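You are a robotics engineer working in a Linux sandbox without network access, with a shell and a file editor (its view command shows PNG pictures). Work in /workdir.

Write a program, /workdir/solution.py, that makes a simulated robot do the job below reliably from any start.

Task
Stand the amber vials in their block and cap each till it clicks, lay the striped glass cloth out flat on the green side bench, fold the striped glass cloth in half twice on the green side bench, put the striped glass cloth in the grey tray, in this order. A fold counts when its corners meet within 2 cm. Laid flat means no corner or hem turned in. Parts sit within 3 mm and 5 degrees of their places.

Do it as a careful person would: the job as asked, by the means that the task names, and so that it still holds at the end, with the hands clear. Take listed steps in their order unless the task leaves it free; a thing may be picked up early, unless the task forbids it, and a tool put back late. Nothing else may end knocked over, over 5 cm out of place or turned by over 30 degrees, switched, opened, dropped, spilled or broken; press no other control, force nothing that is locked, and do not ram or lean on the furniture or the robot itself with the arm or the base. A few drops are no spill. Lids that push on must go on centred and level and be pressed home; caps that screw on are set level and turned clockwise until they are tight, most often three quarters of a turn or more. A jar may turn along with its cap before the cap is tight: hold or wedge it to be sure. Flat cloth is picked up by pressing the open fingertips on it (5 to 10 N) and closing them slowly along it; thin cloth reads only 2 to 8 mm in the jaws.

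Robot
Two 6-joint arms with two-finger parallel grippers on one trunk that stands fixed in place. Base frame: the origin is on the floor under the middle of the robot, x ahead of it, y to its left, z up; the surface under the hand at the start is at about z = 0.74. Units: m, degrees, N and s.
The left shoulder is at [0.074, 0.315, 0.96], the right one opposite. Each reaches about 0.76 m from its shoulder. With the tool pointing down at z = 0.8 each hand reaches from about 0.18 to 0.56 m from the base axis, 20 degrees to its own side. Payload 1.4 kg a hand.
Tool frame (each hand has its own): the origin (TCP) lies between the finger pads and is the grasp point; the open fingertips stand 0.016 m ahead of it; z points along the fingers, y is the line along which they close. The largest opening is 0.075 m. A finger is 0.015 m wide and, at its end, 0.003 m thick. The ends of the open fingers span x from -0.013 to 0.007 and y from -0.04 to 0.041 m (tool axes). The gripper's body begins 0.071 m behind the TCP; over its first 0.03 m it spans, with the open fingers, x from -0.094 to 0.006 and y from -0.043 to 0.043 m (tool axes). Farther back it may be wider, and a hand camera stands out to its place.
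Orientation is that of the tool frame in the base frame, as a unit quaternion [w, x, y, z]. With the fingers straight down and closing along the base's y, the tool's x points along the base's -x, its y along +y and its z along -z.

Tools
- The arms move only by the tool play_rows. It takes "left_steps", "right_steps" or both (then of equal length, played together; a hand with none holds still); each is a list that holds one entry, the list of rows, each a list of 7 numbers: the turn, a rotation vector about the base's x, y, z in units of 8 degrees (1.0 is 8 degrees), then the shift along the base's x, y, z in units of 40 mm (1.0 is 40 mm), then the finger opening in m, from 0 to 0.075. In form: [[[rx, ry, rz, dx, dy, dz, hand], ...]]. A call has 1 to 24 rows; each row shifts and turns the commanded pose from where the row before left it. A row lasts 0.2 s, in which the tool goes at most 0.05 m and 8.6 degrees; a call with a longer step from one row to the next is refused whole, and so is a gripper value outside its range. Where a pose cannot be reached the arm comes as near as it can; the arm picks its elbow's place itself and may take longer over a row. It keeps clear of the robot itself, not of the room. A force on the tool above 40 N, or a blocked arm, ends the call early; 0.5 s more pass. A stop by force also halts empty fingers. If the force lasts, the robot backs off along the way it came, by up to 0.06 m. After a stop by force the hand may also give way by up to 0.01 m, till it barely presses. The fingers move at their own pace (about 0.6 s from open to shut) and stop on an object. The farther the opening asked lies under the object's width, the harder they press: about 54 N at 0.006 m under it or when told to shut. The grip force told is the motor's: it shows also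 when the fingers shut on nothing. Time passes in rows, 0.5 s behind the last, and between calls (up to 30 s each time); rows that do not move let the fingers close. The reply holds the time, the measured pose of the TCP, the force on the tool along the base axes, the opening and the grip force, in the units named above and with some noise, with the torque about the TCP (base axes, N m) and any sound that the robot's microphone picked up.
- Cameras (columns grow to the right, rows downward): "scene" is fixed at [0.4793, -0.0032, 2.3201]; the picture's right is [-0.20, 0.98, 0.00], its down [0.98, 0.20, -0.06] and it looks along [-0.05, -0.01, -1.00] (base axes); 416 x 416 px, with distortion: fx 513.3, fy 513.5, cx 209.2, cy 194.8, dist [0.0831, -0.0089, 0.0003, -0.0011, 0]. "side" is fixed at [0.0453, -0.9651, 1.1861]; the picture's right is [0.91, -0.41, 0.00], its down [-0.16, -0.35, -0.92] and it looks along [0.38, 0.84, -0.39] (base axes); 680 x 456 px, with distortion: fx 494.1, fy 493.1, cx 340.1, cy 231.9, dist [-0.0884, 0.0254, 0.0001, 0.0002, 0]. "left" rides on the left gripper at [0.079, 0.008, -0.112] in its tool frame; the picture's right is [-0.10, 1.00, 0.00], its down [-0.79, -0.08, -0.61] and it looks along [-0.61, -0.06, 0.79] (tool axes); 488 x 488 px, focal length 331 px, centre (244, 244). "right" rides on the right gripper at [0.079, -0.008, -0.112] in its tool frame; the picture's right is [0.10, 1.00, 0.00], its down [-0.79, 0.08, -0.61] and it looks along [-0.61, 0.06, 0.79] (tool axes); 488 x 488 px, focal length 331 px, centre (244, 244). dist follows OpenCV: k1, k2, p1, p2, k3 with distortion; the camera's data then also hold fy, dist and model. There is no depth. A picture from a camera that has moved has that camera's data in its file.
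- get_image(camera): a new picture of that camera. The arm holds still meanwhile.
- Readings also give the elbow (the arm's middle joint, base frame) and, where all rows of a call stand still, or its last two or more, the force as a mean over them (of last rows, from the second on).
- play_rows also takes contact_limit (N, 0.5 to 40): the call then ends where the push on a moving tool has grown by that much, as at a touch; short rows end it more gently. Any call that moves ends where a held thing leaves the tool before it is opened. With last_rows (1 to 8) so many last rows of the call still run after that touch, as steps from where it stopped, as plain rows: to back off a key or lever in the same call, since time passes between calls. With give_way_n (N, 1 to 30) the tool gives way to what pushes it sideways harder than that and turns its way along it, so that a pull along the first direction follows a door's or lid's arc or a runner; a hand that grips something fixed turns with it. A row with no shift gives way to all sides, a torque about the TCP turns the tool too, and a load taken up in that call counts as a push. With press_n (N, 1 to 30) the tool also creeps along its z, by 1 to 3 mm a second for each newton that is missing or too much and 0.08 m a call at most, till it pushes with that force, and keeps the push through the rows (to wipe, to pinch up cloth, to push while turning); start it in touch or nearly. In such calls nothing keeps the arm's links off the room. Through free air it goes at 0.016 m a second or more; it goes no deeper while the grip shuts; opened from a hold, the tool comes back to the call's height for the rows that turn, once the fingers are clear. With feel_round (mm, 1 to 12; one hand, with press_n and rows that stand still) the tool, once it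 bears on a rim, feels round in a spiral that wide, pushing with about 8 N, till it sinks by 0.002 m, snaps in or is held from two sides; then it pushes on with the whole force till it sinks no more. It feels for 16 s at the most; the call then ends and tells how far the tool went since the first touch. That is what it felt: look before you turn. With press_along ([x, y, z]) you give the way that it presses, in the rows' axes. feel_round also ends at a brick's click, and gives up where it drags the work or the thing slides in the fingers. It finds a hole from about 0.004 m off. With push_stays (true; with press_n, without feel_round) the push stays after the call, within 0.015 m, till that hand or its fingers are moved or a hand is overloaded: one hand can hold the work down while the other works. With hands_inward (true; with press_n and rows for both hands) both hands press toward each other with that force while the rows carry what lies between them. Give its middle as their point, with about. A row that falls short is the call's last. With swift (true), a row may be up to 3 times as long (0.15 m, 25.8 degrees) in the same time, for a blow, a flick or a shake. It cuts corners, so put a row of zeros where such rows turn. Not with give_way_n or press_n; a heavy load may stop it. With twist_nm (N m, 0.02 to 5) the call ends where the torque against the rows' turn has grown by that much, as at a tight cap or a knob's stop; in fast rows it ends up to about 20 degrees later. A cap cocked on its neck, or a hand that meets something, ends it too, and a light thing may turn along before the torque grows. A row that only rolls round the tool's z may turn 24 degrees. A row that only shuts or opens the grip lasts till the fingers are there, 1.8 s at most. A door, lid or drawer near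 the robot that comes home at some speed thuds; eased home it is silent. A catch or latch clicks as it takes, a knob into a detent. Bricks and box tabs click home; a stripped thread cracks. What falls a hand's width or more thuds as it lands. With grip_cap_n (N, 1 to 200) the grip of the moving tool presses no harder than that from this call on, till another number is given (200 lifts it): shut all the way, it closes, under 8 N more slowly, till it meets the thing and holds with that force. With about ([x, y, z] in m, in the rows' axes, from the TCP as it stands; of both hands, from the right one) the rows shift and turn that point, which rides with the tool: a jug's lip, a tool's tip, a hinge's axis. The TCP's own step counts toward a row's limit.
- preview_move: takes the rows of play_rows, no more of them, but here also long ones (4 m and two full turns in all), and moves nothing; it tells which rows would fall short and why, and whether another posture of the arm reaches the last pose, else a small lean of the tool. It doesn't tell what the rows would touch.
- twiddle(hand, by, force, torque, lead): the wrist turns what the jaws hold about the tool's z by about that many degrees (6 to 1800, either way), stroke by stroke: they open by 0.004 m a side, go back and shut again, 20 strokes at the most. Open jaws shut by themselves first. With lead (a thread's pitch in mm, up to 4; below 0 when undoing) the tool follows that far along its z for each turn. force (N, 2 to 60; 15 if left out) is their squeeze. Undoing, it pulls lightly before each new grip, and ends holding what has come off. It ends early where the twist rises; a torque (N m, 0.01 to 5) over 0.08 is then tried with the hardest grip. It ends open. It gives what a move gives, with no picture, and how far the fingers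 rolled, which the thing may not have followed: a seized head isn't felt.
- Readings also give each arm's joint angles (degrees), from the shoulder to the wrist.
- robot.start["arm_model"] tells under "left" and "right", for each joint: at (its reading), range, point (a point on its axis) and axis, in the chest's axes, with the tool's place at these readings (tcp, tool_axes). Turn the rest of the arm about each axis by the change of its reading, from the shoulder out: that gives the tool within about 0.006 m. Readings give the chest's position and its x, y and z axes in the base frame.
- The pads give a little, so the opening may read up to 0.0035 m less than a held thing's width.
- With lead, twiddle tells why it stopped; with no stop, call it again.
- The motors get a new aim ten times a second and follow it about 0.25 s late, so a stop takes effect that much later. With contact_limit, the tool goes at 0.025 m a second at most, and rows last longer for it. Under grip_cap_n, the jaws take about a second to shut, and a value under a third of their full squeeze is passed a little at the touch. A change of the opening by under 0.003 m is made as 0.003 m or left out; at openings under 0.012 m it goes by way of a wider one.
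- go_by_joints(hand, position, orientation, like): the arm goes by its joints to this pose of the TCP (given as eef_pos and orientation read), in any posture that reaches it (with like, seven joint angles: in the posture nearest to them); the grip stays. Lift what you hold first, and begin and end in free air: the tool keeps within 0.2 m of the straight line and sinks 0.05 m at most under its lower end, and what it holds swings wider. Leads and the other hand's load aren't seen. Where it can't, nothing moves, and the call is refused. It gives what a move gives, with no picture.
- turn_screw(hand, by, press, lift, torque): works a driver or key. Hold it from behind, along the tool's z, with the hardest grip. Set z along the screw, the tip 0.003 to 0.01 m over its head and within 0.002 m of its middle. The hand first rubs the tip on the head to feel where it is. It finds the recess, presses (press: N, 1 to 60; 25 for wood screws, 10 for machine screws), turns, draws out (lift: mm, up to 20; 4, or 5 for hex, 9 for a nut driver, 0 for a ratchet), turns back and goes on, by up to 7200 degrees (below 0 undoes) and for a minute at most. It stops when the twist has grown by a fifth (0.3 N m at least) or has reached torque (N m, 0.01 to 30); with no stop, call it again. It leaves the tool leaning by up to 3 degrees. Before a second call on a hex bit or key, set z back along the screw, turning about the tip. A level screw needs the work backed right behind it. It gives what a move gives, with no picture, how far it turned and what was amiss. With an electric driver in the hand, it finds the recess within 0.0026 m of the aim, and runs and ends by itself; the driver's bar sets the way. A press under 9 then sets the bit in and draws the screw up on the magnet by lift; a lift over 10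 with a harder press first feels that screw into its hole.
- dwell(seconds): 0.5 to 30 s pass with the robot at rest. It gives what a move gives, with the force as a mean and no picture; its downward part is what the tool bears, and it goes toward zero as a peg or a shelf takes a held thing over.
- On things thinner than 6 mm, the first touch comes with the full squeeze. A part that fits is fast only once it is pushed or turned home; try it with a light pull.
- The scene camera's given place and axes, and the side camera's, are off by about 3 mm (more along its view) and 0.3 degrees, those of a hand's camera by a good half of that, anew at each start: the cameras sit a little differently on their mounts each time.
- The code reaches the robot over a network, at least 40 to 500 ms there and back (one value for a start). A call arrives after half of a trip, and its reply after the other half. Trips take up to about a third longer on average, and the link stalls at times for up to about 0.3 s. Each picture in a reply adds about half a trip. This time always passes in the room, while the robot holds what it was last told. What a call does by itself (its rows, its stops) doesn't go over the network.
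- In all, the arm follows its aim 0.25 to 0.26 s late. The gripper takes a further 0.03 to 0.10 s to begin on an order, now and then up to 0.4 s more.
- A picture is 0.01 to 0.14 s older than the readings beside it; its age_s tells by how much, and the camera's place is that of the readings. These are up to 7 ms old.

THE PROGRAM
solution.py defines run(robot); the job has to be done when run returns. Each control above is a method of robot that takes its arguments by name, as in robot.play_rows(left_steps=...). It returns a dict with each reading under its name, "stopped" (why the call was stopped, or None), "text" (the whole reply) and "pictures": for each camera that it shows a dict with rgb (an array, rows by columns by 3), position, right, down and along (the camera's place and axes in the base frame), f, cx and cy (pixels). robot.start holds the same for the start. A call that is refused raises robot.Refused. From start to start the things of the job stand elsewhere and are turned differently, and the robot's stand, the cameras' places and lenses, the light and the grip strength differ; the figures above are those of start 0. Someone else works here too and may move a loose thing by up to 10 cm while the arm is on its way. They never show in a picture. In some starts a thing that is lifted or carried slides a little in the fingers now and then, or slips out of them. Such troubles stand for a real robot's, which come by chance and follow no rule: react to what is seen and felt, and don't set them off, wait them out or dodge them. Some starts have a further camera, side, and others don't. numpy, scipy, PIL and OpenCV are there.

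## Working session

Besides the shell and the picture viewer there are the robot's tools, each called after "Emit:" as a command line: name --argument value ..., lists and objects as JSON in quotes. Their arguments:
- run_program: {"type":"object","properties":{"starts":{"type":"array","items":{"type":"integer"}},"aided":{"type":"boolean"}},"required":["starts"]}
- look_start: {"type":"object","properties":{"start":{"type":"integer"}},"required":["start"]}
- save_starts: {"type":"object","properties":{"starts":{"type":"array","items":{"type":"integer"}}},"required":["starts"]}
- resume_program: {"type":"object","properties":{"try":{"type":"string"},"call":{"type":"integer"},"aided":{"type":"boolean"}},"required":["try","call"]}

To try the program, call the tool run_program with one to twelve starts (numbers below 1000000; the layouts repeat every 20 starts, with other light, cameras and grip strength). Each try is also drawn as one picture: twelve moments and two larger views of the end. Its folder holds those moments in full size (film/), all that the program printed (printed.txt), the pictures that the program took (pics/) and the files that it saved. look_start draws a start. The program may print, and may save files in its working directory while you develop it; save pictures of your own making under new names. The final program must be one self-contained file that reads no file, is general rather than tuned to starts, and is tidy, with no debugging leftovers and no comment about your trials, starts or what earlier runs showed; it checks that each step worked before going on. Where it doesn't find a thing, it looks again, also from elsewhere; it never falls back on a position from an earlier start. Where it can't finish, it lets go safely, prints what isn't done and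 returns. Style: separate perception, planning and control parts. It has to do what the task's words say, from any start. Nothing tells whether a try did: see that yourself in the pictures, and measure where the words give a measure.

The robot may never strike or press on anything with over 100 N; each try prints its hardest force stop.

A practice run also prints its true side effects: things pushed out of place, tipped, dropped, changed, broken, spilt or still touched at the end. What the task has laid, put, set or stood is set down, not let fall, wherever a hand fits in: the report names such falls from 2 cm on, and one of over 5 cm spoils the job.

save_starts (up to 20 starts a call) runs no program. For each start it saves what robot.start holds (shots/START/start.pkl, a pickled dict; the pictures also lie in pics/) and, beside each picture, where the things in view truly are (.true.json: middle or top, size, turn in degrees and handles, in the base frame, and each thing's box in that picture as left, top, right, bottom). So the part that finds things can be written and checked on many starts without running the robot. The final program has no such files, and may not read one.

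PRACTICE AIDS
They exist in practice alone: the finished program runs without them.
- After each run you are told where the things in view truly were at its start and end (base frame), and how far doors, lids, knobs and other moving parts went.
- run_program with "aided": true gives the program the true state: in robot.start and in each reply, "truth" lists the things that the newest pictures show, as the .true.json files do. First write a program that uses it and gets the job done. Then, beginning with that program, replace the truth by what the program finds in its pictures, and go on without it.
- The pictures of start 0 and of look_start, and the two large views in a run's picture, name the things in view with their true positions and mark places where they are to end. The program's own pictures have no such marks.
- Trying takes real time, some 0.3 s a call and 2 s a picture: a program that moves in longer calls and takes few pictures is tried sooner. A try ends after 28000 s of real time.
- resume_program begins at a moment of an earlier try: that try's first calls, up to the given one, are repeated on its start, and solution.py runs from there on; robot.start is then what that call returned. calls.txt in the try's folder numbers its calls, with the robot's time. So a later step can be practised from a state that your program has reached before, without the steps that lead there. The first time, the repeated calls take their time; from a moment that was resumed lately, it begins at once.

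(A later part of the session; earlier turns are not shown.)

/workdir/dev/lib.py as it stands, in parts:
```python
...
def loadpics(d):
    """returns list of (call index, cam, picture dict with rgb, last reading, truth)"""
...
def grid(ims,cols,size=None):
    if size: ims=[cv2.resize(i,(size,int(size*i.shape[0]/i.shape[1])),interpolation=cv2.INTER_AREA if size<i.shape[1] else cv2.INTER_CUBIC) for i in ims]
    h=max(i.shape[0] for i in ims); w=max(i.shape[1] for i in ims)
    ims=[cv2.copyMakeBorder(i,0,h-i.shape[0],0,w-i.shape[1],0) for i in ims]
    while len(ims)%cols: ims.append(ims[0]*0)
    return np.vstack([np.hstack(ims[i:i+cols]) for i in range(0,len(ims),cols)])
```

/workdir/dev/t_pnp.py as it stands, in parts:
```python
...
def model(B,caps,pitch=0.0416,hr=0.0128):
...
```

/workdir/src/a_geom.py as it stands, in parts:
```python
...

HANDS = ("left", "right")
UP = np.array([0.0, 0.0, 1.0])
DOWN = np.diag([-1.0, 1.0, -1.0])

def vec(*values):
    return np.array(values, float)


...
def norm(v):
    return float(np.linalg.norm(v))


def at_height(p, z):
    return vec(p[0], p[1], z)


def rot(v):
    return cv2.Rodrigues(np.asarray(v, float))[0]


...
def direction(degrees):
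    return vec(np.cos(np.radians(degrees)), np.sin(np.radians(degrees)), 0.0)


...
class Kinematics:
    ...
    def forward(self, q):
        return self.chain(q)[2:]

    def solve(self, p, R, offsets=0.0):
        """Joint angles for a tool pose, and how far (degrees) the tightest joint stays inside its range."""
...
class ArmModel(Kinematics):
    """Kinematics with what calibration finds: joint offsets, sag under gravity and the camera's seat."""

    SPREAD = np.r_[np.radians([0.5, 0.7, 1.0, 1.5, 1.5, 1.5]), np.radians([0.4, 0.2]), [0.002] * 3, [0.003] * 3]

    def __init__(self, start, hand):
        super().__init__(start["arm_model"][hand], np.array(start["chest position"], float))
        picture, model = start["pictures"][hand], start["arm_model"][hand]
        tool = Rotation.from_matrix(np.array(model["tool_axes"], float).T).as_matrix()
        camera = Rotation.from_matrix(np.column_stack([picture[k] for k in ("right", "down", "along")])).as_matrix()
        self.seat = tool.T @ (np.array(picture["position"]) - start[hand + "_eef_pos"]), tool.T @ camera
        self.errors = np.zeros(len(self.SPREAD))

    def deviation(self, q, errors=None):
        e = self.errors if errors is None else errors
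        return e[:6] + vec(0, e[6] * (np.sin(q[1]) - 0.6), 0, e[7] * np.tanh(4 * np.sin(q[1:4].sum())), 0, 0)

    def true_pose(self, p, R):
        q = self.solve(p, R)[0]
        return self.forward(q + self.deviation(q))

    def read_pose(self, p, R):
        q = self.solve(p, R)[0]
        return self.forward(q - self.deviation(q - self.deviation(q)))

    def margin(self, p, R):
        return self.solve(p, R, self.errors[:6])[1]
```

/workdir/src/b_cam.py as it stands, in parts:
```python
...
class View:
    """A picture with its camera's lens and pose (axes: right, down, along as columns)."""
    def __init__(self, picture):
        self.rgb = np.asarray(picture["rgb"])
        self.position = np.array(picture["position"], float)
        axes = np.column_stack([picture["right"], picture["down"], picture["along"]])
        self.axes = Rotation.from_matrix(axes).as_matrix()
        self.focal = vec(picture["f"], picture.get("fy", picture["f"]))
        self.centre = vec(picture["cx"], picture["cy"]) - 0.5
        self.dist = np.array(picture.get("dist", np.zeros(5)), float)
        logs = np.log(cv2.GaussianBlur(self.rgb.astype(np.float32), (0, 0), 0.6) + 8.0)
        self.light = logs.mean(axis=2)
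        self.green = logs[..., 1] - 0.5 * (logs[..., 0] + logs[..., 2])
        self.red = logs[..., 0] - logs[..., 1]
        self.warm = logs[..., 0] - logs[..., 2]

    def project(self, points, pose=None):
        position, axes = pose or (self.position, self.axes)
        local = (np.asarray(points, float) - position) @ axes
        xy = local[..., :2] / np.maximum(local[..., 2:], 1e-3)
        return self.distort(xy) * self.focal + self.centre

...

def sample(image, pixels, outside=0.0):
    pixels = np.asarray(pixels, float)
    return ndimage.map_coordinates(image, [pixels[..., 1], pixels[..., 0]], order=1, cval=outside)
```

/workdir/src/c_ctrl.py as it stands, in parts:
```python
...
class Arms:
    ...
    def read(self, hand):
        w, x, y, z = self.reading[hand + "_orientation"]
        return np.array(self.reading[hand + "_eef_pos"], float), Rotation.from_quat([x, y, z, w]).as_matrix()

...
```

View /workdir/dev/v.png

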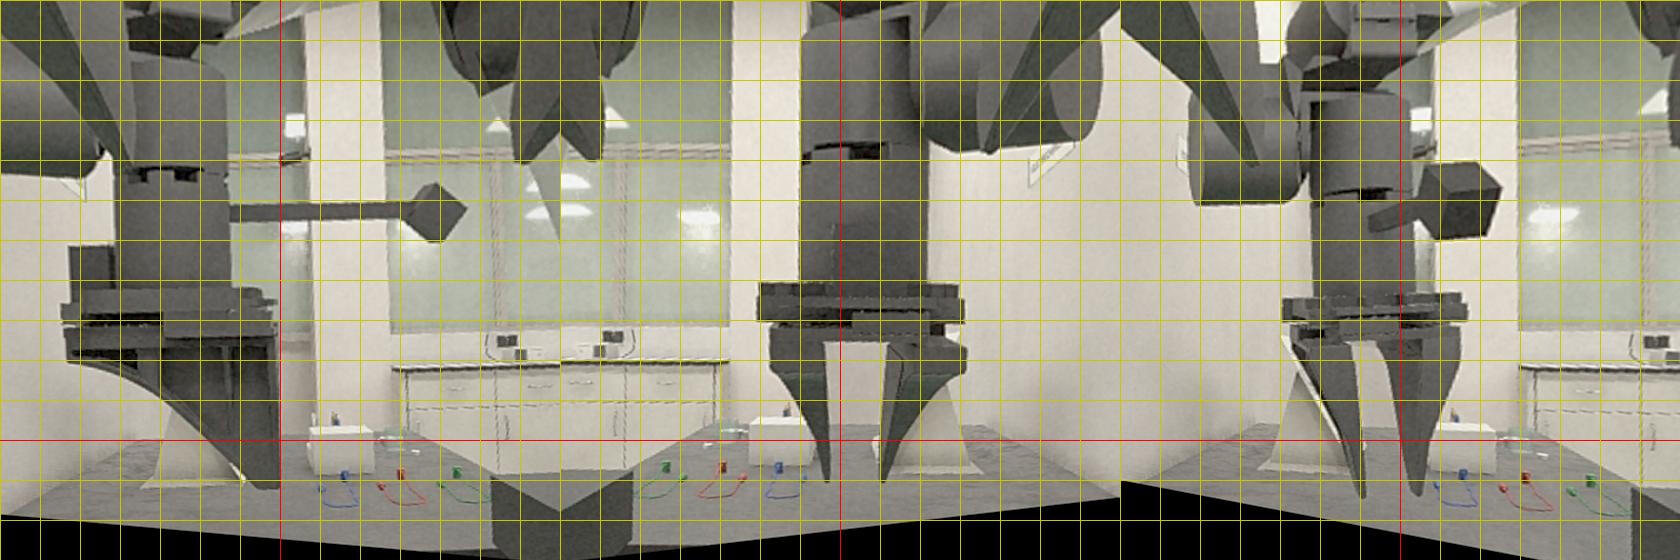

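```bash
cd /workdir
python3 - <<'EOF'
import re
s=open('/workdir/src/a_geom.py').read()
s=s.replace('''    def margin(self, p, R):
        return self.solve(p, R, self.errors[:6])[1]''','''    def camera(self, q, errors=None):
        """True place and axes of the hand camera at the joint readings q."""
        e = self.errors if errors is None else errors
        p, R = self.forward(q + self.deviation(q, e))
        position, axes = self.true_seat(e)
        return p + R @ position, R @ axes

    def true_seat(self, errors=None):
        e = self.errors if errors is None else errors
        return self.seat[0] + self.seat[1] @ e[8:11], self.seat[1] @ rot(e[11:14])

    def margin(self, p, R):
        return self.solve(p, R, self.errors[:6])[1]


def gripper_slabs(opening):
    """The fingers and the gripper's body as convex pieces of eight corners each, in the tool's axes."""
    fin = [(0.016, -0.007, 0.003), (-0.004, -0.024, 0.009), (-0.026, -0.05, 0.017), (-0.045, -0.094, 0.028),
           (-0.058, -0.094, 0.028)]
    slabs = [[(x, side * (opening / 2 + y), z) for z, far, thick in pair for x in (0.007, far) for y in (0, thick)]
             for pair in zip(fin, fin[1:]) for side in (-1, 1)]
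    for zs, half in (((-0.056, -0.068), opening / 2 + 0.028), ((-0.068, -0.085), 0.048)):
        slabs.append([(x, y, z) for z in zs for x in (0.007, -0.094) for y in (-half, half)])
    return np.array(slabs)''')
s=s.replace("[0.002] * 3, [0.003] * 3]","0.0018, 0.0018, 0.003, [0.003] * 3]")
s=s.replace('''HANDS = ("left", "right")
''','''HANDS = ("left", "right")
BENCH_Z = 0.74
''')
open('/workdir/src/a_geom.py','w').write(s)

s=open('/workdir/src/b_cam.py').read()
s=s.replace('''        self.warm = logs[..., 0] - logs[..., 2]
''','''        self.amber = logs[..., 1] - logs[..., 2]
        self.bench_green = float(np.percentile(self.green, 92))
        self.clear = np.ones(self.light.shape, np.float32)
''')
s=s.replace('''def sample(image''','''class HandView(View):
    """A hand camera's picture. Its pose follows the arm's calibration; the gripper is masked out."""

    def __init__(self, picture, model, opening):
        super().__init__(picture)
        self.model, self.opening = model, opening
        tool = self.axes @ model.seat[1].T
        self.joints = model.solve(self.position - tool @ model.seat[0], tool)[0]
        for slab in gripper_slabs(opening):
            cv2.fillConvexPoly(self.clear, cv2.convexHull(self.project(slab, model.true_seat()).astype(np.int32)), 0)
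        self.clear[380:] = 0
        self.clear = cv2.erode(self.clear, np.ones((15, 15), np.uint8))
        self.bench_green = float(np.percentile(self.green[self.clear > 0], 90))
        self.refresh()

    def refresh(self):
        self.position, self.axes = self.model.camera(self.joints)


def sample(image''')
open('/workdir/src/b_cam.py','w').write(s)
EOF
cat > dev/t_m.py <<'EOF'
exec(open('dev/lib.py').read()); exec(open('src/a_geom.py').read()); exec(open('src/b_cam.py').read())
ims=[]
for d,ks in (('runs/010_start9',[1,3,5]),('runs/009_start1',[2]),('runs/009_start2',[2]),('runs/009_start8',[2])):
    L,pics=loadpics(d); s=dict(L[0][2]); 
    for h in HANDS:
        m=ArmModel(s,h); ps=[p for p in pics if p[1]==h]
        for k in ks:
            i,c,p,last,_=ps[k]; v=HandView(p,m,last[h+'_opening']); im=v.rgb[:,:,::-1].copy()
            cs=cv2.findContours(v.clear.astype(np.uint8),cv2.RETR_LIST,cv2.CHAIN_APPROX_NONE)[0]; cv2.drawContours(im,cs,-1,(0,255,255),1); ims.append(im)
            print(d,h,v.bench_green,v.focal)
cv2.imwrite('dev/v.png',grid(ims,6,300))
EOF
python3 dev/t_m.py
```

```text
runs/010_start9 left 0.2025928497314453 [331.4 331.4]
runs/010_start9 left 0.20244884490966797 [331.4 331.4]
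runs/010_start9 left 0.19896140694618225 [331.4 331.4]
runs/010_start9 right 0.07938069850206375 [331.4 331.4]
runs/010_start9 right 0.07555048167705536 [331.4 331.4]
runs/010_start9 right 0.07923540472984314 [331.4 331.4]
runs/009_start1 left 0.203650563955307 [331.4 331.4]
runs/009_start1 right 0.21062755584716797 [331.4 331.4]
runs/009_start2 left 0.1954987496137619 [331.4 331.4]
runs/009_start2 right 0.21594762802124023 [331.4 331.4]
runs/009_start8 left 0.22423911094665527 [331.4 331.4]
runs/009_start8 right 0.2064509391784668 [331.4 331.4]
```

View /workdir/dev/v.png

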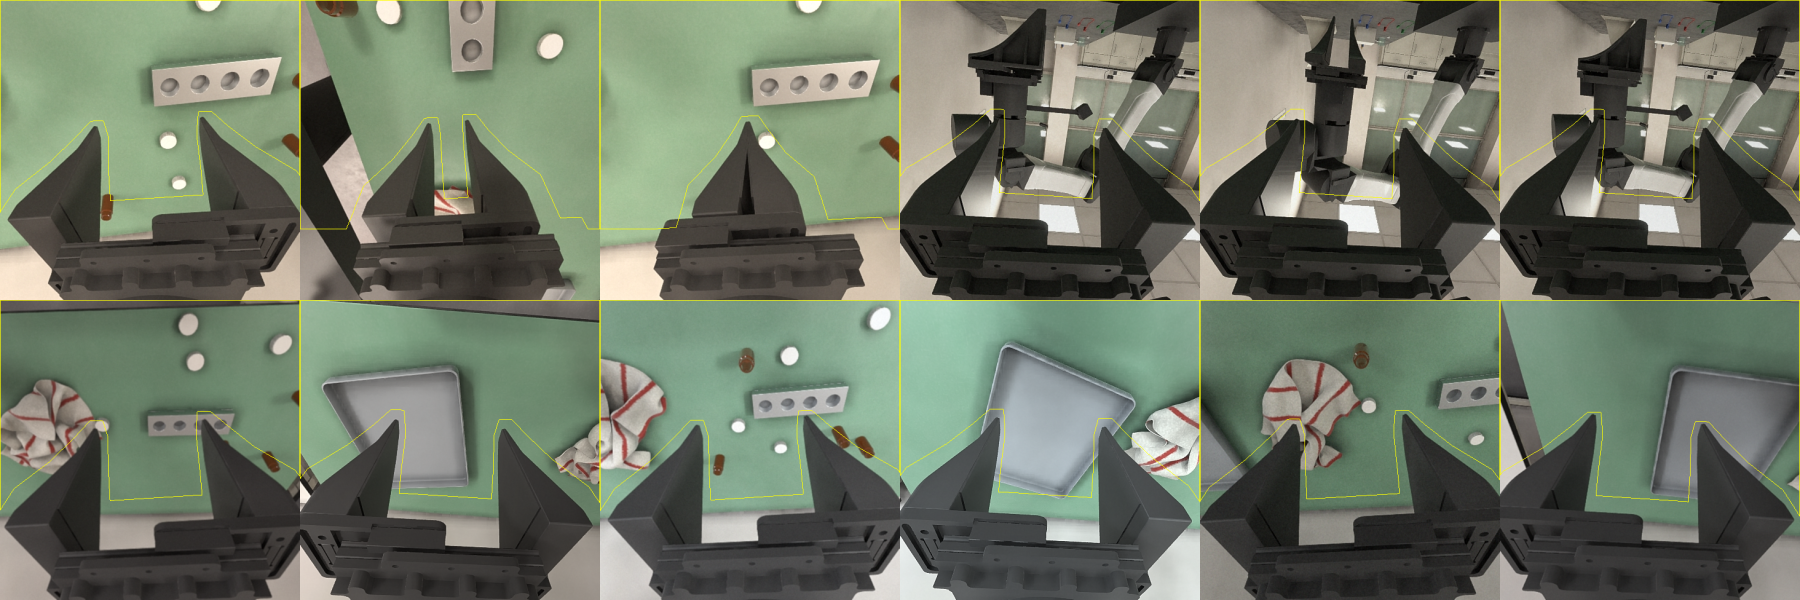

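```bash
cd /workdir && cat >> src/b_cam.py <<'EOF'


def greenness(view, pixels):
    """1 on the bare bench, 0 on things that are not green, nan where the picture does not tell."""
    level = np.clip(sample(view.green, pixels) / view.bench_green, 0.0, 1.0)
    return np.where(sample(view.clear, pixels) > 0.99, level, np.nan)


class Plan:
    """A square grid over the bench, for seeing pictures from above."""

    def __init__(self, low, high, cell):
        self.low, self.cell = np.asarray(low, float)[:2], cell
        self.xy = np.stack(np.meshgrid(*(np.arange(low[i], high[i], cell) for i in (0, 1)), indexing="ij"), axis=-1)

    def pixels(self, view, z):
        return view.project(np.dstack([self.xy, np.full(self.xy.shape[:2], z)]))

    def point(self, index, z=BENCH_Z):
        return at_height(self.low + np.asarray(index, float) * self.cell, z)

    def index(self, points):
        return (np.asarray(points, float)[..., :2] - self.low) / self.cell


def trace_edges(view, points, normals, holes, reach):
    """Searches across a projected outline for its edge. Gives the edge's pixels, its normals and which were found."""
    start = view.project(points)
    along = view.project(points + 1e-4 * np.cross(UP, normals)) - start
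    across = along[:, ::-1] * (1, -1) / np.maximum(np.linalg.norm(along, axis=1, keepdims=True), 1e-9)
    across *= np.sign(np.sum((view.project(points + 1e-4 * normals) - start) * across, axis=1))[:, None]
    steps = np.arange(-reach - 1.0, reach + 1.01, 0.5)
    pixels = start[:, None] + steps[None, :, None] * across[:, None]
    green, light = sample(view.green, pixels), sample(view.light, pixels)
    rise = np.where(holes[:, None], np.abs(light[:, 4:] - light[:, :-4]), green[:, 4:] - green[:, :-4])
    best = rise.argmax(axis=1)
    inner = np.clip(best, 1, rise.shape[1] - 2)
    a, b, c = (rise[np.arange(len(points)), inner + k] for k in (-1, 0, 1))
    offset = steps[2:-2][inner] + 0.25 * np.clip((a - c) / np.minimum(a - 2 * b + c, -1e-6), -1, 1)
    ahead = (points - view.position) @ view.axes[:, 2] > 0.03
    found = (b > 0.06) & (best == inner) & ahead & (sample(view.clear, pixels).min(axis=1) > 0.99)
    return start + offset[:, None] * across, across, found


def find_fingertips(views):
    """Pixels of the two open fingertips, which stand dark at the same place in all these pictures of one hand."""
    light = np.percentile([v.light for v in views], 75, axis=0).astype(np.float32)
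    tips = []
    for u, v in np.round(views[0].project(FINGERTIPS, views[0].model.seat)).astype(int):
        patch = cv2.resize(light[v - 28:v + 32, u - 30:u + 30], None, fx=4, fy=4, interpolation=cv2.INTER_CUBIC)
        labels = ndimage.label(patch < (np.percentile(patch, 3) + np.median(patch[:60])) / 2)[0]
        rows, columns = np.nonzero(labels == np.argmax(np.bincount(labels[-1], minlength=2)[1:]) + 1)
        if len(rows) < 500 or rows.min() == 0:
            return None
        end = rows < rows.min() + 32
        tips.append((vec(columns[end].mean(), rows[end].mean()) + 0.5) / 4 - 0.5 + (u - 30, v - 28))
    return np.array(tips)
EOF
sed -i 's/^def gripper_slabs(opening):/FINGERTIPS = np.array([[0.004, -0.0392, 0.0135], [0.004, 0.0392, 0.0135]])\n\n\ndef gripper_slabs(opening):/' src/a_geom.py
cat > dev/t_tip.py <<'EOF'
exec(open('dev/lib.py').read()); exec(open('src/a_geom.py').read()); exec(open('src/b_cam.py').read())
out={h:[] for h in HANDS}
for d in sorted(glob.glob('runs/009*')):
    L,pics=loadpics(d); s=dict(L[0][2])
    for h in HANDS:
        m=ArmModel(s,h); vs=[HandView(p[2],m,0.075) for p in pics if p[1]==h]
        t=find_fingertips(vs[:5]); t2=find_fingertips(vs[5:]); print(d,h,None if t is None else (t-vs[0].project(FINGERTIPS,m.seat)).ravel(),None if t2 is None or t is None else (t-t2).ravel())
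for i in range(20):
    s=pickle.load(open(f'shots/{i}/start.pkl','rb'))
    for h in HANDS:
        m=ArmModel(s,h); v=HandView(s['pictures'][h],m,0.075); t=find_fingertips([v])
        if t is not None: out[h].append((t-v.project(FINGERTIPS,m.seat)).ravel())
for h in HANDS: print(h,len(out[h]),np.median(out[h],0),np.mean(out[h],0),np.std(out[h],0))
print(np.array(out['left']))
EOF
python3 dev/t_tip.py
```

```text
runs/009_start1 left [-2.845  0.116 -0.28   0.242] [0.074 0.22  0.061 0.303]
runs/009_start1 right [-1.969  2.475 -2.271  2.653] [ 0.084 -0.135  0.007  0.041]
runs/009_start10 left [-0.003 -2.274 -1.093 -3.058] [-0.185 -0.221  0.059 -0.195]
runs/009_start10 right [-1.628  5.984 -0.884  5.871] [0.124 0.036 0.042 0.181]
runs/009_start13 left [-7.103 -1.945 -5.817 -2.551] [-0.101 -0.017 -0.02   0.013]
runs/009_start13 right [-4.974  0.982 -1.753  1.818] [ 0.035 -0.546 -0.108 -0.24 ]
runs/009_start2 left [-0.348 -4.414  1.036 -4.313] [-0.101  0.265 -0.055  0.002]
runs/009_start2 right [ 0.527  0.945 -1.602  0.914] [-0.03   0.053  0.055 -0.027]
runs/009_start5 left [-1.627  3.458  3.234  2.579] [-0.046 -0.014 -0.142 -0.255]
runs/009_start5 right [ 4.179 -3.061  8.932 -2.337] [-0.05  -0.022  0.023  0.2  ]
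runs/009_start6 left [-0.359 -1.669  0.818 -1.952] [-0.066 -0.005 -0.121 -0.207]
runs/009_start6 right [-3.521  1.655 -1.496  1.901] [-0.049  0.195 -0.041 -0.165]
runs/009_start8 left [ 0.203 -5.166  4.687 -6.624] [ 0.053  0.001 -0.006 -0.037]
runs/009_start8 right [-2.062 -9.108  2.237 -9.141] [-0.123 -0.057  0.034 -0.234]
runs/009_start9 left [-3.813 -3.949 -5.206 -4.101] [-0.075  0.027  0.023 -0.011]
runs/009_start9 right [-0.357  2.361 -0.605  1.931] [ 0.037 -0.018  0.031 -0.022]
left 18 [-0.944 -2.221 -0.469 -1.536] [-1.548 -2.884 -0.502 -0.987] [5.798 3.496 7.964 8.51 ]
right 17 [-1.503  0.349  0.472  0.745] [ 1.648 -1.904  2.169 -0.383] [9.97  6.64  7.738 4.253]
[[ -1.501  -1.434  -0.769  -1.811]
 [ 14.218 -10.312  -0.301  -0.123]
 [ -0.377  -4.652   1.002  -4.299]
 [  4.643  -9.291  -2.837   1.517]
 [-13.95   -5.28    3.297   2.82 ]
 [ -0.387  -1.669   0.842  -1.895]
 [  2.191  -1.076   1.733  -0.703]
 [  0.186  -5.201   4.676  -6.629]
 [ -3.819  -3.943  20.844   7.137]
 [  0.118  -2.292  -0.637  -3.009]
 [ -4.654   0.51   -4.942   1.583]
 [ -2.589  -0.513  -6.58   -1.26 ]
 [ -7.072  -1.937 -21.199  24.359]
 [ -2.159   1.567  -1.514   0.734]
 [-10.382  -4.543   1.511  -4.685]
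 [  1.632   4.716  -9.948 -22.826]
 [ -0.154  -4.41    6.62   -5.475]
 [ -3.808  -2.15   -0.829  -3.199]]
```

```bash
cd /workdir && sed -i 's/FINGERTIPS = np.array(.*/FINGERTIPS = np.array([[0.004, -0.0395, 0.0139], [0.004, 0.0395, 0.0139]])/' src/a_geom.py && cat > src/b_survey.py <<'EOF'


# =====================================================================================================
# Perception: the bench, the block and the tray, and the arms' calibration on them
# =====================================================================================================

BENCH_DEPTH = 0.58
BLOCK_SIZE, BLOCK_TOP, HOLE_PITCH, HOLE_RADIUS = (0.052, 0.172), BENCH_Z + 0.022, 0.0418, 0.013
TRAY_SIZE, TRAY_FOOT, TRAY_TOP = (0.320, 0.250), (0.320, 0.250), BENCH_Z + 0.030
WHOLE_BENCH = Plan((0.05, -1.0), (1.0, 1.1), 0.004)


def circle(radius, count=32):
    normals = np.array([direction(a) for a in np.arange(count) * 360.0 / count])
    return radius * normals, normals


def rectangle(size, z, step, trim):
    """Points along the sides of a rectangle, short of its corners, with their outward normals."""
    points, normals = [], []
    for angle in (0, 90, 180, 270):
        out, half = direction(angle), size[1 - angle // 90 % 2] / 2 - trim
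        for along in np.linspace(-half, half, int(2 * half / step) + 2):
            points.append(out * size[angle // 90 % 2] / 2 + direction(angle + 90) * along + z * UP)
            normals.append(out)
    return np.array(points), np.array(normals)


class Landmark:
    """A thing of known outline that lies on the bench at pose (x, y, yaw in radians)."""

    def __init__(self, parts, spread):
        """Each part: points, normals, whether it is a hole, and its side (1 or -1: seen only from outside or inside)."""
        self.points, self.normals = (np.vstack([part[i] for part in parts]) for i in (0, 1))
        self.holes, self.sides = (np.concatenate([np.full(len(part[0]), part[i]) for part in parts]) for i in (2, 3))
        self.pose, self.spread = None, vec(*spread)

    def placed(self, points, pose=None):
        x, y, yaw = self.pose if pose is None else pose
        return np.asarray(points, float) @ rot([0, 0, yaw]).T + (x, y, 0.0)

    def outline(self, view):
        """Numbers, points and normals of the part of the outline that faces this camera."""
        points, normals = self.placed(self.points), self.normals @ rot([0, 0, self.pose[2]]).T
        shown = np.nonzero(self.sides * np.sum((view.position - points) * normals, axis=1) >= 0)[0]
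        return shown, points[shown], normals[shown]

    def sight(self, view, reach):
        shown, points, normals = self.outline(view)
        pixels, across, found = trace_edges(view, points, normals, self.holes[shown], reach)
        return self.points[shown[found]], pixels[found], across[found]

    def misfit(self, view, sighting, pose=None, camera=None):
        points, pixels, across = sighting
        return np.sum((view.project(self.placed(points, pose), camera) - pixels) * across, axis=1)

    def follow(self, view, reaches=(6, 3, 2)):
        """Fits the pose to this one picture. Tells how many outline points then lie on an edge."""
        for reach in reaches:
            sighting, before = self.sight(view, reach), self.pose
            self.pose = least_squares(lambda pose: np.r_[self.misfit(view, sighting, pose), (pose - before) / 0.01],
                                      before, loss="soft_l1", f_scale=0.5, x_scale=0.001).x
        return int(np.sum(np.abs(self.misfit(view, sighting)) < 1.0))


def make_bench():
    along = np.arange(-1.1, 1.1, 0.02)[:, None] * vec(0, 1, 0) + BENCH_Z * UP
    return Landmark([(along + vec(x, 0, 0), np.tile(vec(way, 0, 0), (len(along), 1)), False, 0)
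                     for x, way in ((0.0, 1), (BENCH_DEPTH, -1))], (0.02, 0.0001, 0.002))


def hole_centres():
    return np.array([vec(0, (i - 1.5) * HOLE_PITCH, BLOCK_TOP) for i in range(4)])


def make_block():
    rim, normals = circle(HOLE_RADIUS, 16)
    return Landmark([(*rectangle(BLOCK_SIZE, BLOCK_TOP, 0.006, 0.004), False, 0)]
                    + [(rim + centre, normals, True, 0) for centre in hole_centres()], (0.02, 0.02, 0.1))


def make_tray():
    return Landmark([(*rectangle(TRAY_SIZE, TRAY_TOP, 0.012, 0.025), False, -1),
                     (*rectangle(TRAY_FOOT, BENCH_Z, 0.012, 0.025), False, 1)], (0.02, 0.02, 0.1))


def find_bench_edge(view):
    """x of the bench's near edge: the place where a strip as deep as the bench is greenest."""
    profile = np.nansum(greenness(view, WHOLE_BENCH.pixels(view, BENCH_Z)) > 0.5, axis=1).astype(float)
    depth = int(round(BENCH_DEPTH / WHOLE_BENCH.cell))
    strips = np.convolve(np.minimum(profile, 60), np.ones(depth), "valid")
    return WHOLE_BENCH.point((np.argmax(strips) - 0.5, 0))[0] if strips.max() > 40 * depth else None


def find_box(view, size, z, yaws):
    """Best match, as (score, pose), for a rectangle of this size that is not green and has bare bench round it."""
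    plan, pixels = WHOLE_BENCH, WHOLE_BENCH.pixels(view, z)
    level = greenness(view, pixels)
    lit = sample(view.light, pixels) > np.median(view.light[view.green > 0.7 * view.bench_green]) - 0.45
    bare = np.nan_to_num(level - 0.5).astype(np.float32)
    solid = np.where(lit & (sample(view.red, pixels) < 0.3), -bare, np.minimum(-bare, 0)).astype(np.float32)
    reach = int((np.hypot(*size) / 2 + 0.03) / plan.cell)
    offsets = np.stack(np.mgrid[-reach:reach + 1, -reach:reach + 1], axis=-1) * plan.cell
    best = (0.0, None)
    for yaw in np.radians(yaws):
        beyond = (np.abs(offsets @ rot([0, 0, yaw])[:2, :2]) - np.array(size) / 2).max(axis=-1)
        inside, ring = beyond < 0, (beyond > 0.002) & (beyond < 0.022)
        score = sum(cv2.filter2D(image, -1, (kernel / kernel.sum()).astype(np.float32), borderType=cv2.BORDER_CONSTANT)
                    for image, kernel in ((solid, inside), (bare, ring)))
        peak = np.unravel_index(score.argmax(), score.shape)
        if score[peak] > best[0]:
            best = (float(score[peak]), vec(*plan.point(peak)[:2], yaw))
    return best


class Calibration:
    """Fits one arm's errors so that its camera sees the landmarks at the same places from every posture."""

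    def __init__(self, model):
        self.model, self.views, self.tips = model, [], None

    def align_wrist(self, landmarks):
        """A first guess: the wrist offsets with which the landmarks' outlines part green from not green."""
        grid = np.radians(np.stack(np.meshgrid(*[np.linspace(-6, 6, 11)] * 3), axis=-1).reshape(-1, 3))
        score = -np.sum(grid ** 2, axis=1) * 500
        for view in self.views:
            level = np.where(view.clear > 0, np.clip(view.green / view.bench_green, 0, 1) - 0.5, 0)
            level = np.pad(cv2.GaussianBlur(level.astype(np.float32), (0, 0), 4), 1)
            cameras = [self.model.camera(view.joints + 0.01 * np.eye(6)[j]) for j in (3, 4, 5)]
            for mark in landmarks:
                shown, points, normals = mark.outline(view)
                keep = ~mark.holes[shown] & ((points - view.position) @ view.axes[:, 2] > 0.1)
                for way in (-1, 1):
                    probes = (points + way * 0.008 * normals)[keep]
                    base = view.project(probes)
                    slopes = np.array([view.project(probes, camera) - base for camera in cameras]) / 0.01
                    index = np.clip(base + np.tensordot(grid, slopes, 1) + 1.5, 0, len(level) - 1).astype(int)
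                    score += way * level[index[..., 1], index[..., 0]].sum(axis=1)
        self.model.errors[3:6] += grid[score.argmax()]
        self.refresh()

    def refresh(self):
        for view in self.views:
            view.refresh()

    def fit(self, landmarks, reaches):
        """Adjusts the arm's errors and the landmarks' poses. Gives the share of sighted edge points that agree."""
        model, count = self.model, len(self.model.errors)
        prior = np.concatenate([np.zeros(count)] + [mark.pose for mark in landmarks])
        spread = np.concatenate([model.SPREAD] + [mark.spread for mark in landmarks])

        def misfits(x):
            cameras = [model.camera(view.joints, x[:count]) for view in self.views]
            poses = x[count:].reshape(-1, 3)
            return np.concatenate([landmarks[k].misfit(self.views[i], sighting, poses[k], cameras[i])
                                   for i, k, sighting in sightings])

        def residuals(x):
            edges = misfits(x)
            tips = [] if self.tips is None else self.views[0].project(FINGERTIPS, model.true_seat(x[:count])) - self.tips
            return np.r_[edges / (1 + (edges / scale) ** 2) ** 0.35 / 2.5, np.ravel(tips) / 0.7, (x - prior) / spread]

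        for reach in reaches:
            scale = max(0.7, reach / 5)
            sightings = [(i, k, mark.sight(view, reach))
                         for i, view in enumerate(self.views) for k, mark in enumerate(landmarks)]
            x = np.concatenate([model.errors] + [mark.pose for mark in landmarks])
            x = least_squares(residuals, x, x_scale=spread, max_nfev=8).x
            model.errors = x[:count].copy()
            for mark, pose in zip(landmarks, x[count:].reshape(-1, 3)):
                mark.pose = pose.copy()
            self.refresh()
        return np.abs(misfits(x))
EOF
cat > dev/ld.py <<'EOF'
exec(open('/workdir/dev/lib.py').read())
for _f in sorted(glob.glob('/workdir/src/[ab]_*.py')): exec(compile(open(_f).read(),_f,'exec'))
import time
def truth_of(layout):
    T=[]
    for c in ['scene','side','left','right']: T+=json.load(open(f'/workdir/shots/{layout%20}/pics/000_{c}.true.json'))['things']
    g=lambda n:[t for t in T if n in t['name']]
    u=lambda n:np.array(sorted({tuple(t['centre'][:2]) for t in g(n)}))
    tr=g('tray')[0]
    return dict(block=np.array(g('block')[0]['centre'][:2]),tray=np.r_[tr.get('top',tr.get('centre'))[:2],np.radians(tr['yaw']+90)],vials=u('amber'),caps=u('snap cap'))
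def dots(im,px,col,r=1):
    for q in px: cv2.circle(im,tuple(int(round(a)) for a in np.clip(q,-99,1999)),r,col,-1)
EOF
cat > dev/t_s.py <<'EOF'
exec(open('dev/ld.py').read())
for i in range(20):
    s=pickle.load(open(f'shots/{i}/start.pkl','rb')); T=truth_of(i); o=[]
    for c in ('scene','side'):
        v=View(s['pictures'][c]); t=time.time()
        n=find_bench_edge(v); b=find_box(v,BLOCK_SIZE,BLOCK_TOP,range(-20,21,10)); y=find_box(v,TRAY_SIZE,TRAY_TOP-0.01,range(-45,46,5))
        o+=['|',c,'%.2f'%v.bench_green,n and '%4.0f'%((n-T['block'][0]+0.19)*1e3),'%.2f'%b[0],((b[1]-np.r_[T['block'],0])*1e3).round(),'%.2f'%y[0],((y[1]-T['tray'])*1e3).round()]
    print(i,*o)
print(time.time()-t)
EOF
python3 dev/t_s.py
```

```text
0 | scene 0.22  -12 0.69 [0. 4. 0.] 0.73 [ -2.   5. -17.] | side 0.21  -16 0.55 [ 0. 20.  0.] 0.53 [ 10.  25. -17.]
1 | scene 0.22  -16 0.79 [-4.  0.  0.] 0.34 [ -14.  462. -524.] | side 0.15  -16 0.71 [0. 0. 0.] 0.54 [  2. -18.   0.]
2 | scene 0.19  -14 0.46 [ 214. -692. -175.] 0.80 [ 1. -7. 35.] | side 0.19   -6 0.69 [2. 0. 0.] 0.31 [ -47.  309. -314.]
3 | scene 0.20   -8 0.54 [ 4. -4.  0.] 0.74 [ 2. -5. 17.] | side 0.18  -12 0.48 [-4. -8.  0.] 0.65 [18.  7. 17.]
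4 | scene 0.22    0 0.64 [12.  2.  0.] 0.79 [12.  0. 17.] | side 0.20   -8 0.55 [ 4. -2.  0.] 0.58 [ 8. 20. 17.]
5 | scene 0.22  -24 0.75 [-4.  4.  0.] 0.46 [-1.  5.  0.] | side 0.20  -12 0.52 [-0. 12.  0.] 0.56 [-5. -3.  0.]
6 | scene 0.20  -10 0.54 [2. 4. 0.] 0.74 [ -1.   4. -17.] | side 0.20  -14 0.48 [-2.  4.  0.] 0.27 [  -1.  300. -628.]
7 | scene 0.20  -10 0.74 [-2.  2.  0.] 0.65 [ 6. -6. 70.] | side 0.17  -18 0.58 [-6. -2.  0.] 0.61 [  2. -10. -17.]
8 | scene 0.21   -6 0.75 [6. 6. 0.] 0.51 [11.  3.  0.] | side 0.22  -14 0.71 [-2.  2.  0.] 0.37 [ -1. -13.   0.]
9 | scene 0.22  -14 0.67 [-6. -2.  0.] 0.41 [  1.  13. -17.] | side 0.21   10 0.66 [-2.  2.  0.] 0.33 [ 17. -23. -17.]
10 | scene 0.21  -14 0.81 [-2. -2.  0.] 0.63 [ 2. -2. 17.] | side 0.20  -14 0.74 [2. 2. 0.] 0.31 [-146.  374. -244.]
11 | scene 0.20   -8 0.63 [ 4. -4.  0.] 0.77 [ 4. -8. 17.] | side 0.17  -16 0.62 [-4.  4.  0.] 0.51 [-4. 16. 17.]
12 | scene 0.23  -10 0.76 [2. 2. 0.] 0.57 [  5.   2. -35.] | side 0.22  -14 0.67 [-2. -2.  0.] 0.30 [  1. -38. -35.]
13 | scene 0.21  -14 0.75 [-2. -6.  0.] 0.68 [  1. -10.  17.] | side 0.21  -10 0.55 [ -2. -10.   0.] 0.26 [ 29.  -6. 716.]
14 | scene 0.21  -10 0.73 [-2.  0.  0.] 0.55 [  3.   0. -35.] | side 0.19  -18 0.67 [-2.  0.  0.] 0.36 [ -1. -20. -35.]
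15 | scene 0.21  -12 0.54 [-4.  0.  0.] 0.78 [ -3.   2. -17.] | side 0.21   -8 0.74 [ 4. -4.  0.] 0.39 [-35. 474. 332.]
16 | scene 0.22  -12 0.79 [0. 4. 0.] 0.64 [ 3.  7. 17.] | side 0.22   -8 0.54 [4. 4. 0.] 0.50 [  7. -17.  17.]
17 | scene 0.22   -8 0.75 [ 0. -8.  0.] 0.55 [  5.  -3. -35.] | side 0.21  -12 0.51 [0. 4. 0.] 0.63 [ -3.   9. -35.]
18 | scene 0.22  -18 0.66 [-6.  8.  0.] 0.73 [-4.  6.  0.] | side 0.21  -14 0.52 [-6.  4.  0.] 0.56 [ 4. 22.  0.]
19 | scene 0.21  -12 0.70 [0. 0. 0.] 0.42 [  8. -23.  17.] | side 0.21  -16 0.64 [-4.  0.  0.] 0.37 [  0. -31.  17.]
0.3094310760498047
```

```bash
cd /workdir && cat > dev/t_c.py <<'EOF'
exec(open('dev/ld.py').read())
import copy
if os.environ.get('K'): exec(os.environ['K'])
res={}
for d in sys.argv[1:]:
    L,pics=loadpics(d); s=dict(L[0][2]); T=truth_of(int(d.split('start')[1])); ims=[]
    sv=[View(p[2]) for p in pics if p[1] in('scene','side')][::-1]
    near=find_bench_edge(sv[0]); B=max((find_box(v,BLOCK_SIZE,BLOCK_TOP,range(-20,21,10)) for v in sv),key=lambda b:b[0]); Y=max((find_box(v,TRAY_SIZE,TRAY_TOP-0.01,range(-45,46,5)) for v in sv),key=lambda b:b[0])
    for h in HANDS:
        t=time.time(); m=ArmModel(s,h); C=Calibration(m); C.views=[HandView(p[2],m,0.075) for p in pics if p[1]==h]; C.tips=find_fingertips(C.views)
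        bench=make_bench(); bench.pose=vec(near,0,0); mk=make_block() if h=='left' else make_tray(); mk.pose=(B if h=='left' else Y)[1].copy()
        C.align_wrist([bench,mk]); e0=np.degrees(m.errors[3:6]).round(1)
        r=C.fit([bench,mk],(16,10,6,3))
        tr=np.r_[T['block'],0] if h=='left' else T['tray']
        print(d[9:],h,e0,'n',len(r),'med %.2f in %.2f'%(np.median(r),np.mean(r<1.5)),np.degrees(m.errors[:8]).round(1),(m.errors[8:]*1e3).round(1),'near %.1f'%((bench.pose[0]-T['block'][0]+0.19)*1e3),((mk.pose-tr)*1e3).round(1),'%.1fs'%(time.time()-t))
        for v in C.views[:9]:
            im=v.rgb[:380,:,::-1].copy()
            for k in (bench,mk):
                sg=k.sight(v,3); dots(im,v.project(k.outline(v)[1]),(0,0,255)); dots(im,sg[1],(0,255,255))
            ims.append(im)
        res[d,h]=(m.errors,bench.pose,mk.pose)
cv2.imwrite('dev/v.png',grid(ims,6,320)); pickle.dump(res,open('dev/cal.pkl','wb'))
EOF
python3 dev/t_c.py runs/009_start{1,2,5,6,8,10,13,9}
```

```text
start1 left [0.  1.2 4.8] n 1194 med 0.62 in 0.83 [ 0.3 -0.3  1.3 -0.8  0.9  4.3  1.3  0.3] [ 0.4 -0.7  0.2 -3.1  2.1 -0.5] near -16.1 [-6.8 -2.6  1.3] 1.8s
start1 right [-1.2  3.6  2.4] n 499 med 0.47 in 0.80 [ 0.8 -0.4  0.2 -1.   3.2  2.7  0.   0. ] [ 1.  -1.1 -1.1  0.3 -0.7 -0.5] near -8.7 [ 4.3 -3.4  6.1] 1.7s
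start2 left [ 0.  -1.2 -1.2] n 1301 med 0.49 in 0.91 [ 0.3 -0.3  1.2  0.7 -0.4 -0.2  0.7  0.2] [-0.2  1.5 -0.1 -1.7  0.1 -0.6] near -20.7 [-11.   -2.2   2.9] 1.7s
start2 right [ 1.2  1.2 -1.2] n 414 med 0.49 in 0.81 [ 0.  -0.5  0.7  1.9  1.1 -0.5 -0.1 -0. ] [ 0.4 -0.4 -2.3 -0.2 -1.5 -1. ] near -20.4 [-7.9 -2.6 -2.8] 1.6s
start5 left [1.2 0.  1.2] n 1229 med 0.50 in 0.86 [ 0.1  0.3  0.4  0.8 -1.2 -0.7  0.5  0.2] [-0.9 -1.9  2.4 -0.1  4.6  1.6] near -14.9 [ -8.8  -1.9 -15.8] 1.8s
start5 right [ 3.6 -1.2 -1.2] n 523 med 0.50 in 0.81 [ 0.4 -0.2  1.   4.4  0.  -1.8 -0.3  0.1] [-2.8  1.1  2.4  3.2 -0.3 -0.3] near -33.8 [-24.    3.1   5.4] 1.6s
start6 left [-1.2  0.   0. ] n 1159 med 0.38 in 0.88 [ 0.2 -0.3  0.7 -0.6 -0.4 -0.2  0.6  0.2] [-0.1  0.3 -0.2 -2.1 -0.2  0. ] near -12.6 [-1.8 -1.1  5.2] 1.7s
start6 right [-1.2  0.   0. ] n 534 med 0.40 in 0.94 [ 0.1 -0.4  0.2 -1.7  0.3 -0.2  0.1  0.1] [ 1.1 -1.2  0.5 -1.4 -0.6 -1.1] near -5.7 [ 8.3 -1.5  4.9] 1.6s
start8 left [-1.2 -1.2 -2.4] n 1175 med 0.48 in 0.88 [-0.4 -0.4  1.1 -1.  -2.  -2.7  0.6  0.1] [-1.3  1.4  2.1 -4.5  2.5  2.4] near -11.3 [-0.9 -1.9 -0.5] 1.7s
start8 right [ 1.2  2.4 -1.2] n 397 med 0.55 in 0.82 [ 0.1 -0.1  1.3  2.6  1.8 -1.2 -0.3 -0. ] [-0.2  3.6  2.1  1.4  0.9  0.9] near -28.4 [-17.    0.3  -8.5] 1.6s
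start10 left [ 0.   0.  -1.2] n 1059 med 0.68 in 0.79 [ 0.3  0.1  0.5 -1.1  0.4 -0.7  0.5  0.2] [ 0.1  0.9 -2.3 -2.3 -0.1  1.4] near -10.5 [-0.3 -0.8  3.4] 1.7s
start10 right [ 1.2  0.  -3.6] n 400 med 0.38 in 0.96 [ 0.3 -0.3  0.5  0.2  1.1 -2.9 -0.   0.1] [ 0.5 -2.8 -0.3 -1.2  0.2 -0.4] near -13.1 [-0.1 -2.2 -1.2] 1.7s
start13 left [1.2 0.  3.6] n 1013 med 0.43 in 0.87 [ 0.2  0.3  0.3  2.3 -0.6  4.   0.6  0.1] [ 2.4  0.5 -0.6 -2.6  1.9  0.5] near -24.5 [-13.4  -5.4   7.2] 1.7s
start13 right [0.  1.2 0. ] n 424 med 0.56 in 0.81 [-0.   0.  -0.2 -0.5  0.1 -0.   0.2 -0. ] [ 1.1 -1.   1.7  0.6  2.1  0.1] near -10.9 [ 4.  -2.7  1.9] 1.8s
start9 left [1.2 2.4 0. ] n 1105 med 0.48 in 0.89 [1.2 0.2 1.  2.4 3.9 3.  0.5 0.1] [ 1.5  1.9 -2.2  0.2  3.3  0.5] near -26.7 [-18.3   3.9   1.4] 1.7s
start9 right [ 0.  -2.4  0. ] n 440 med 0.32 in 0.93 [-0.1 -0.  -0.2 -0.2 -1.5 -0.3  0.1 -0. ] [ 0.2 -1.2 -0.6 -1.1 -0.   0.4] near -9.3 [5.3 1.5 0.1] 1.8s
```

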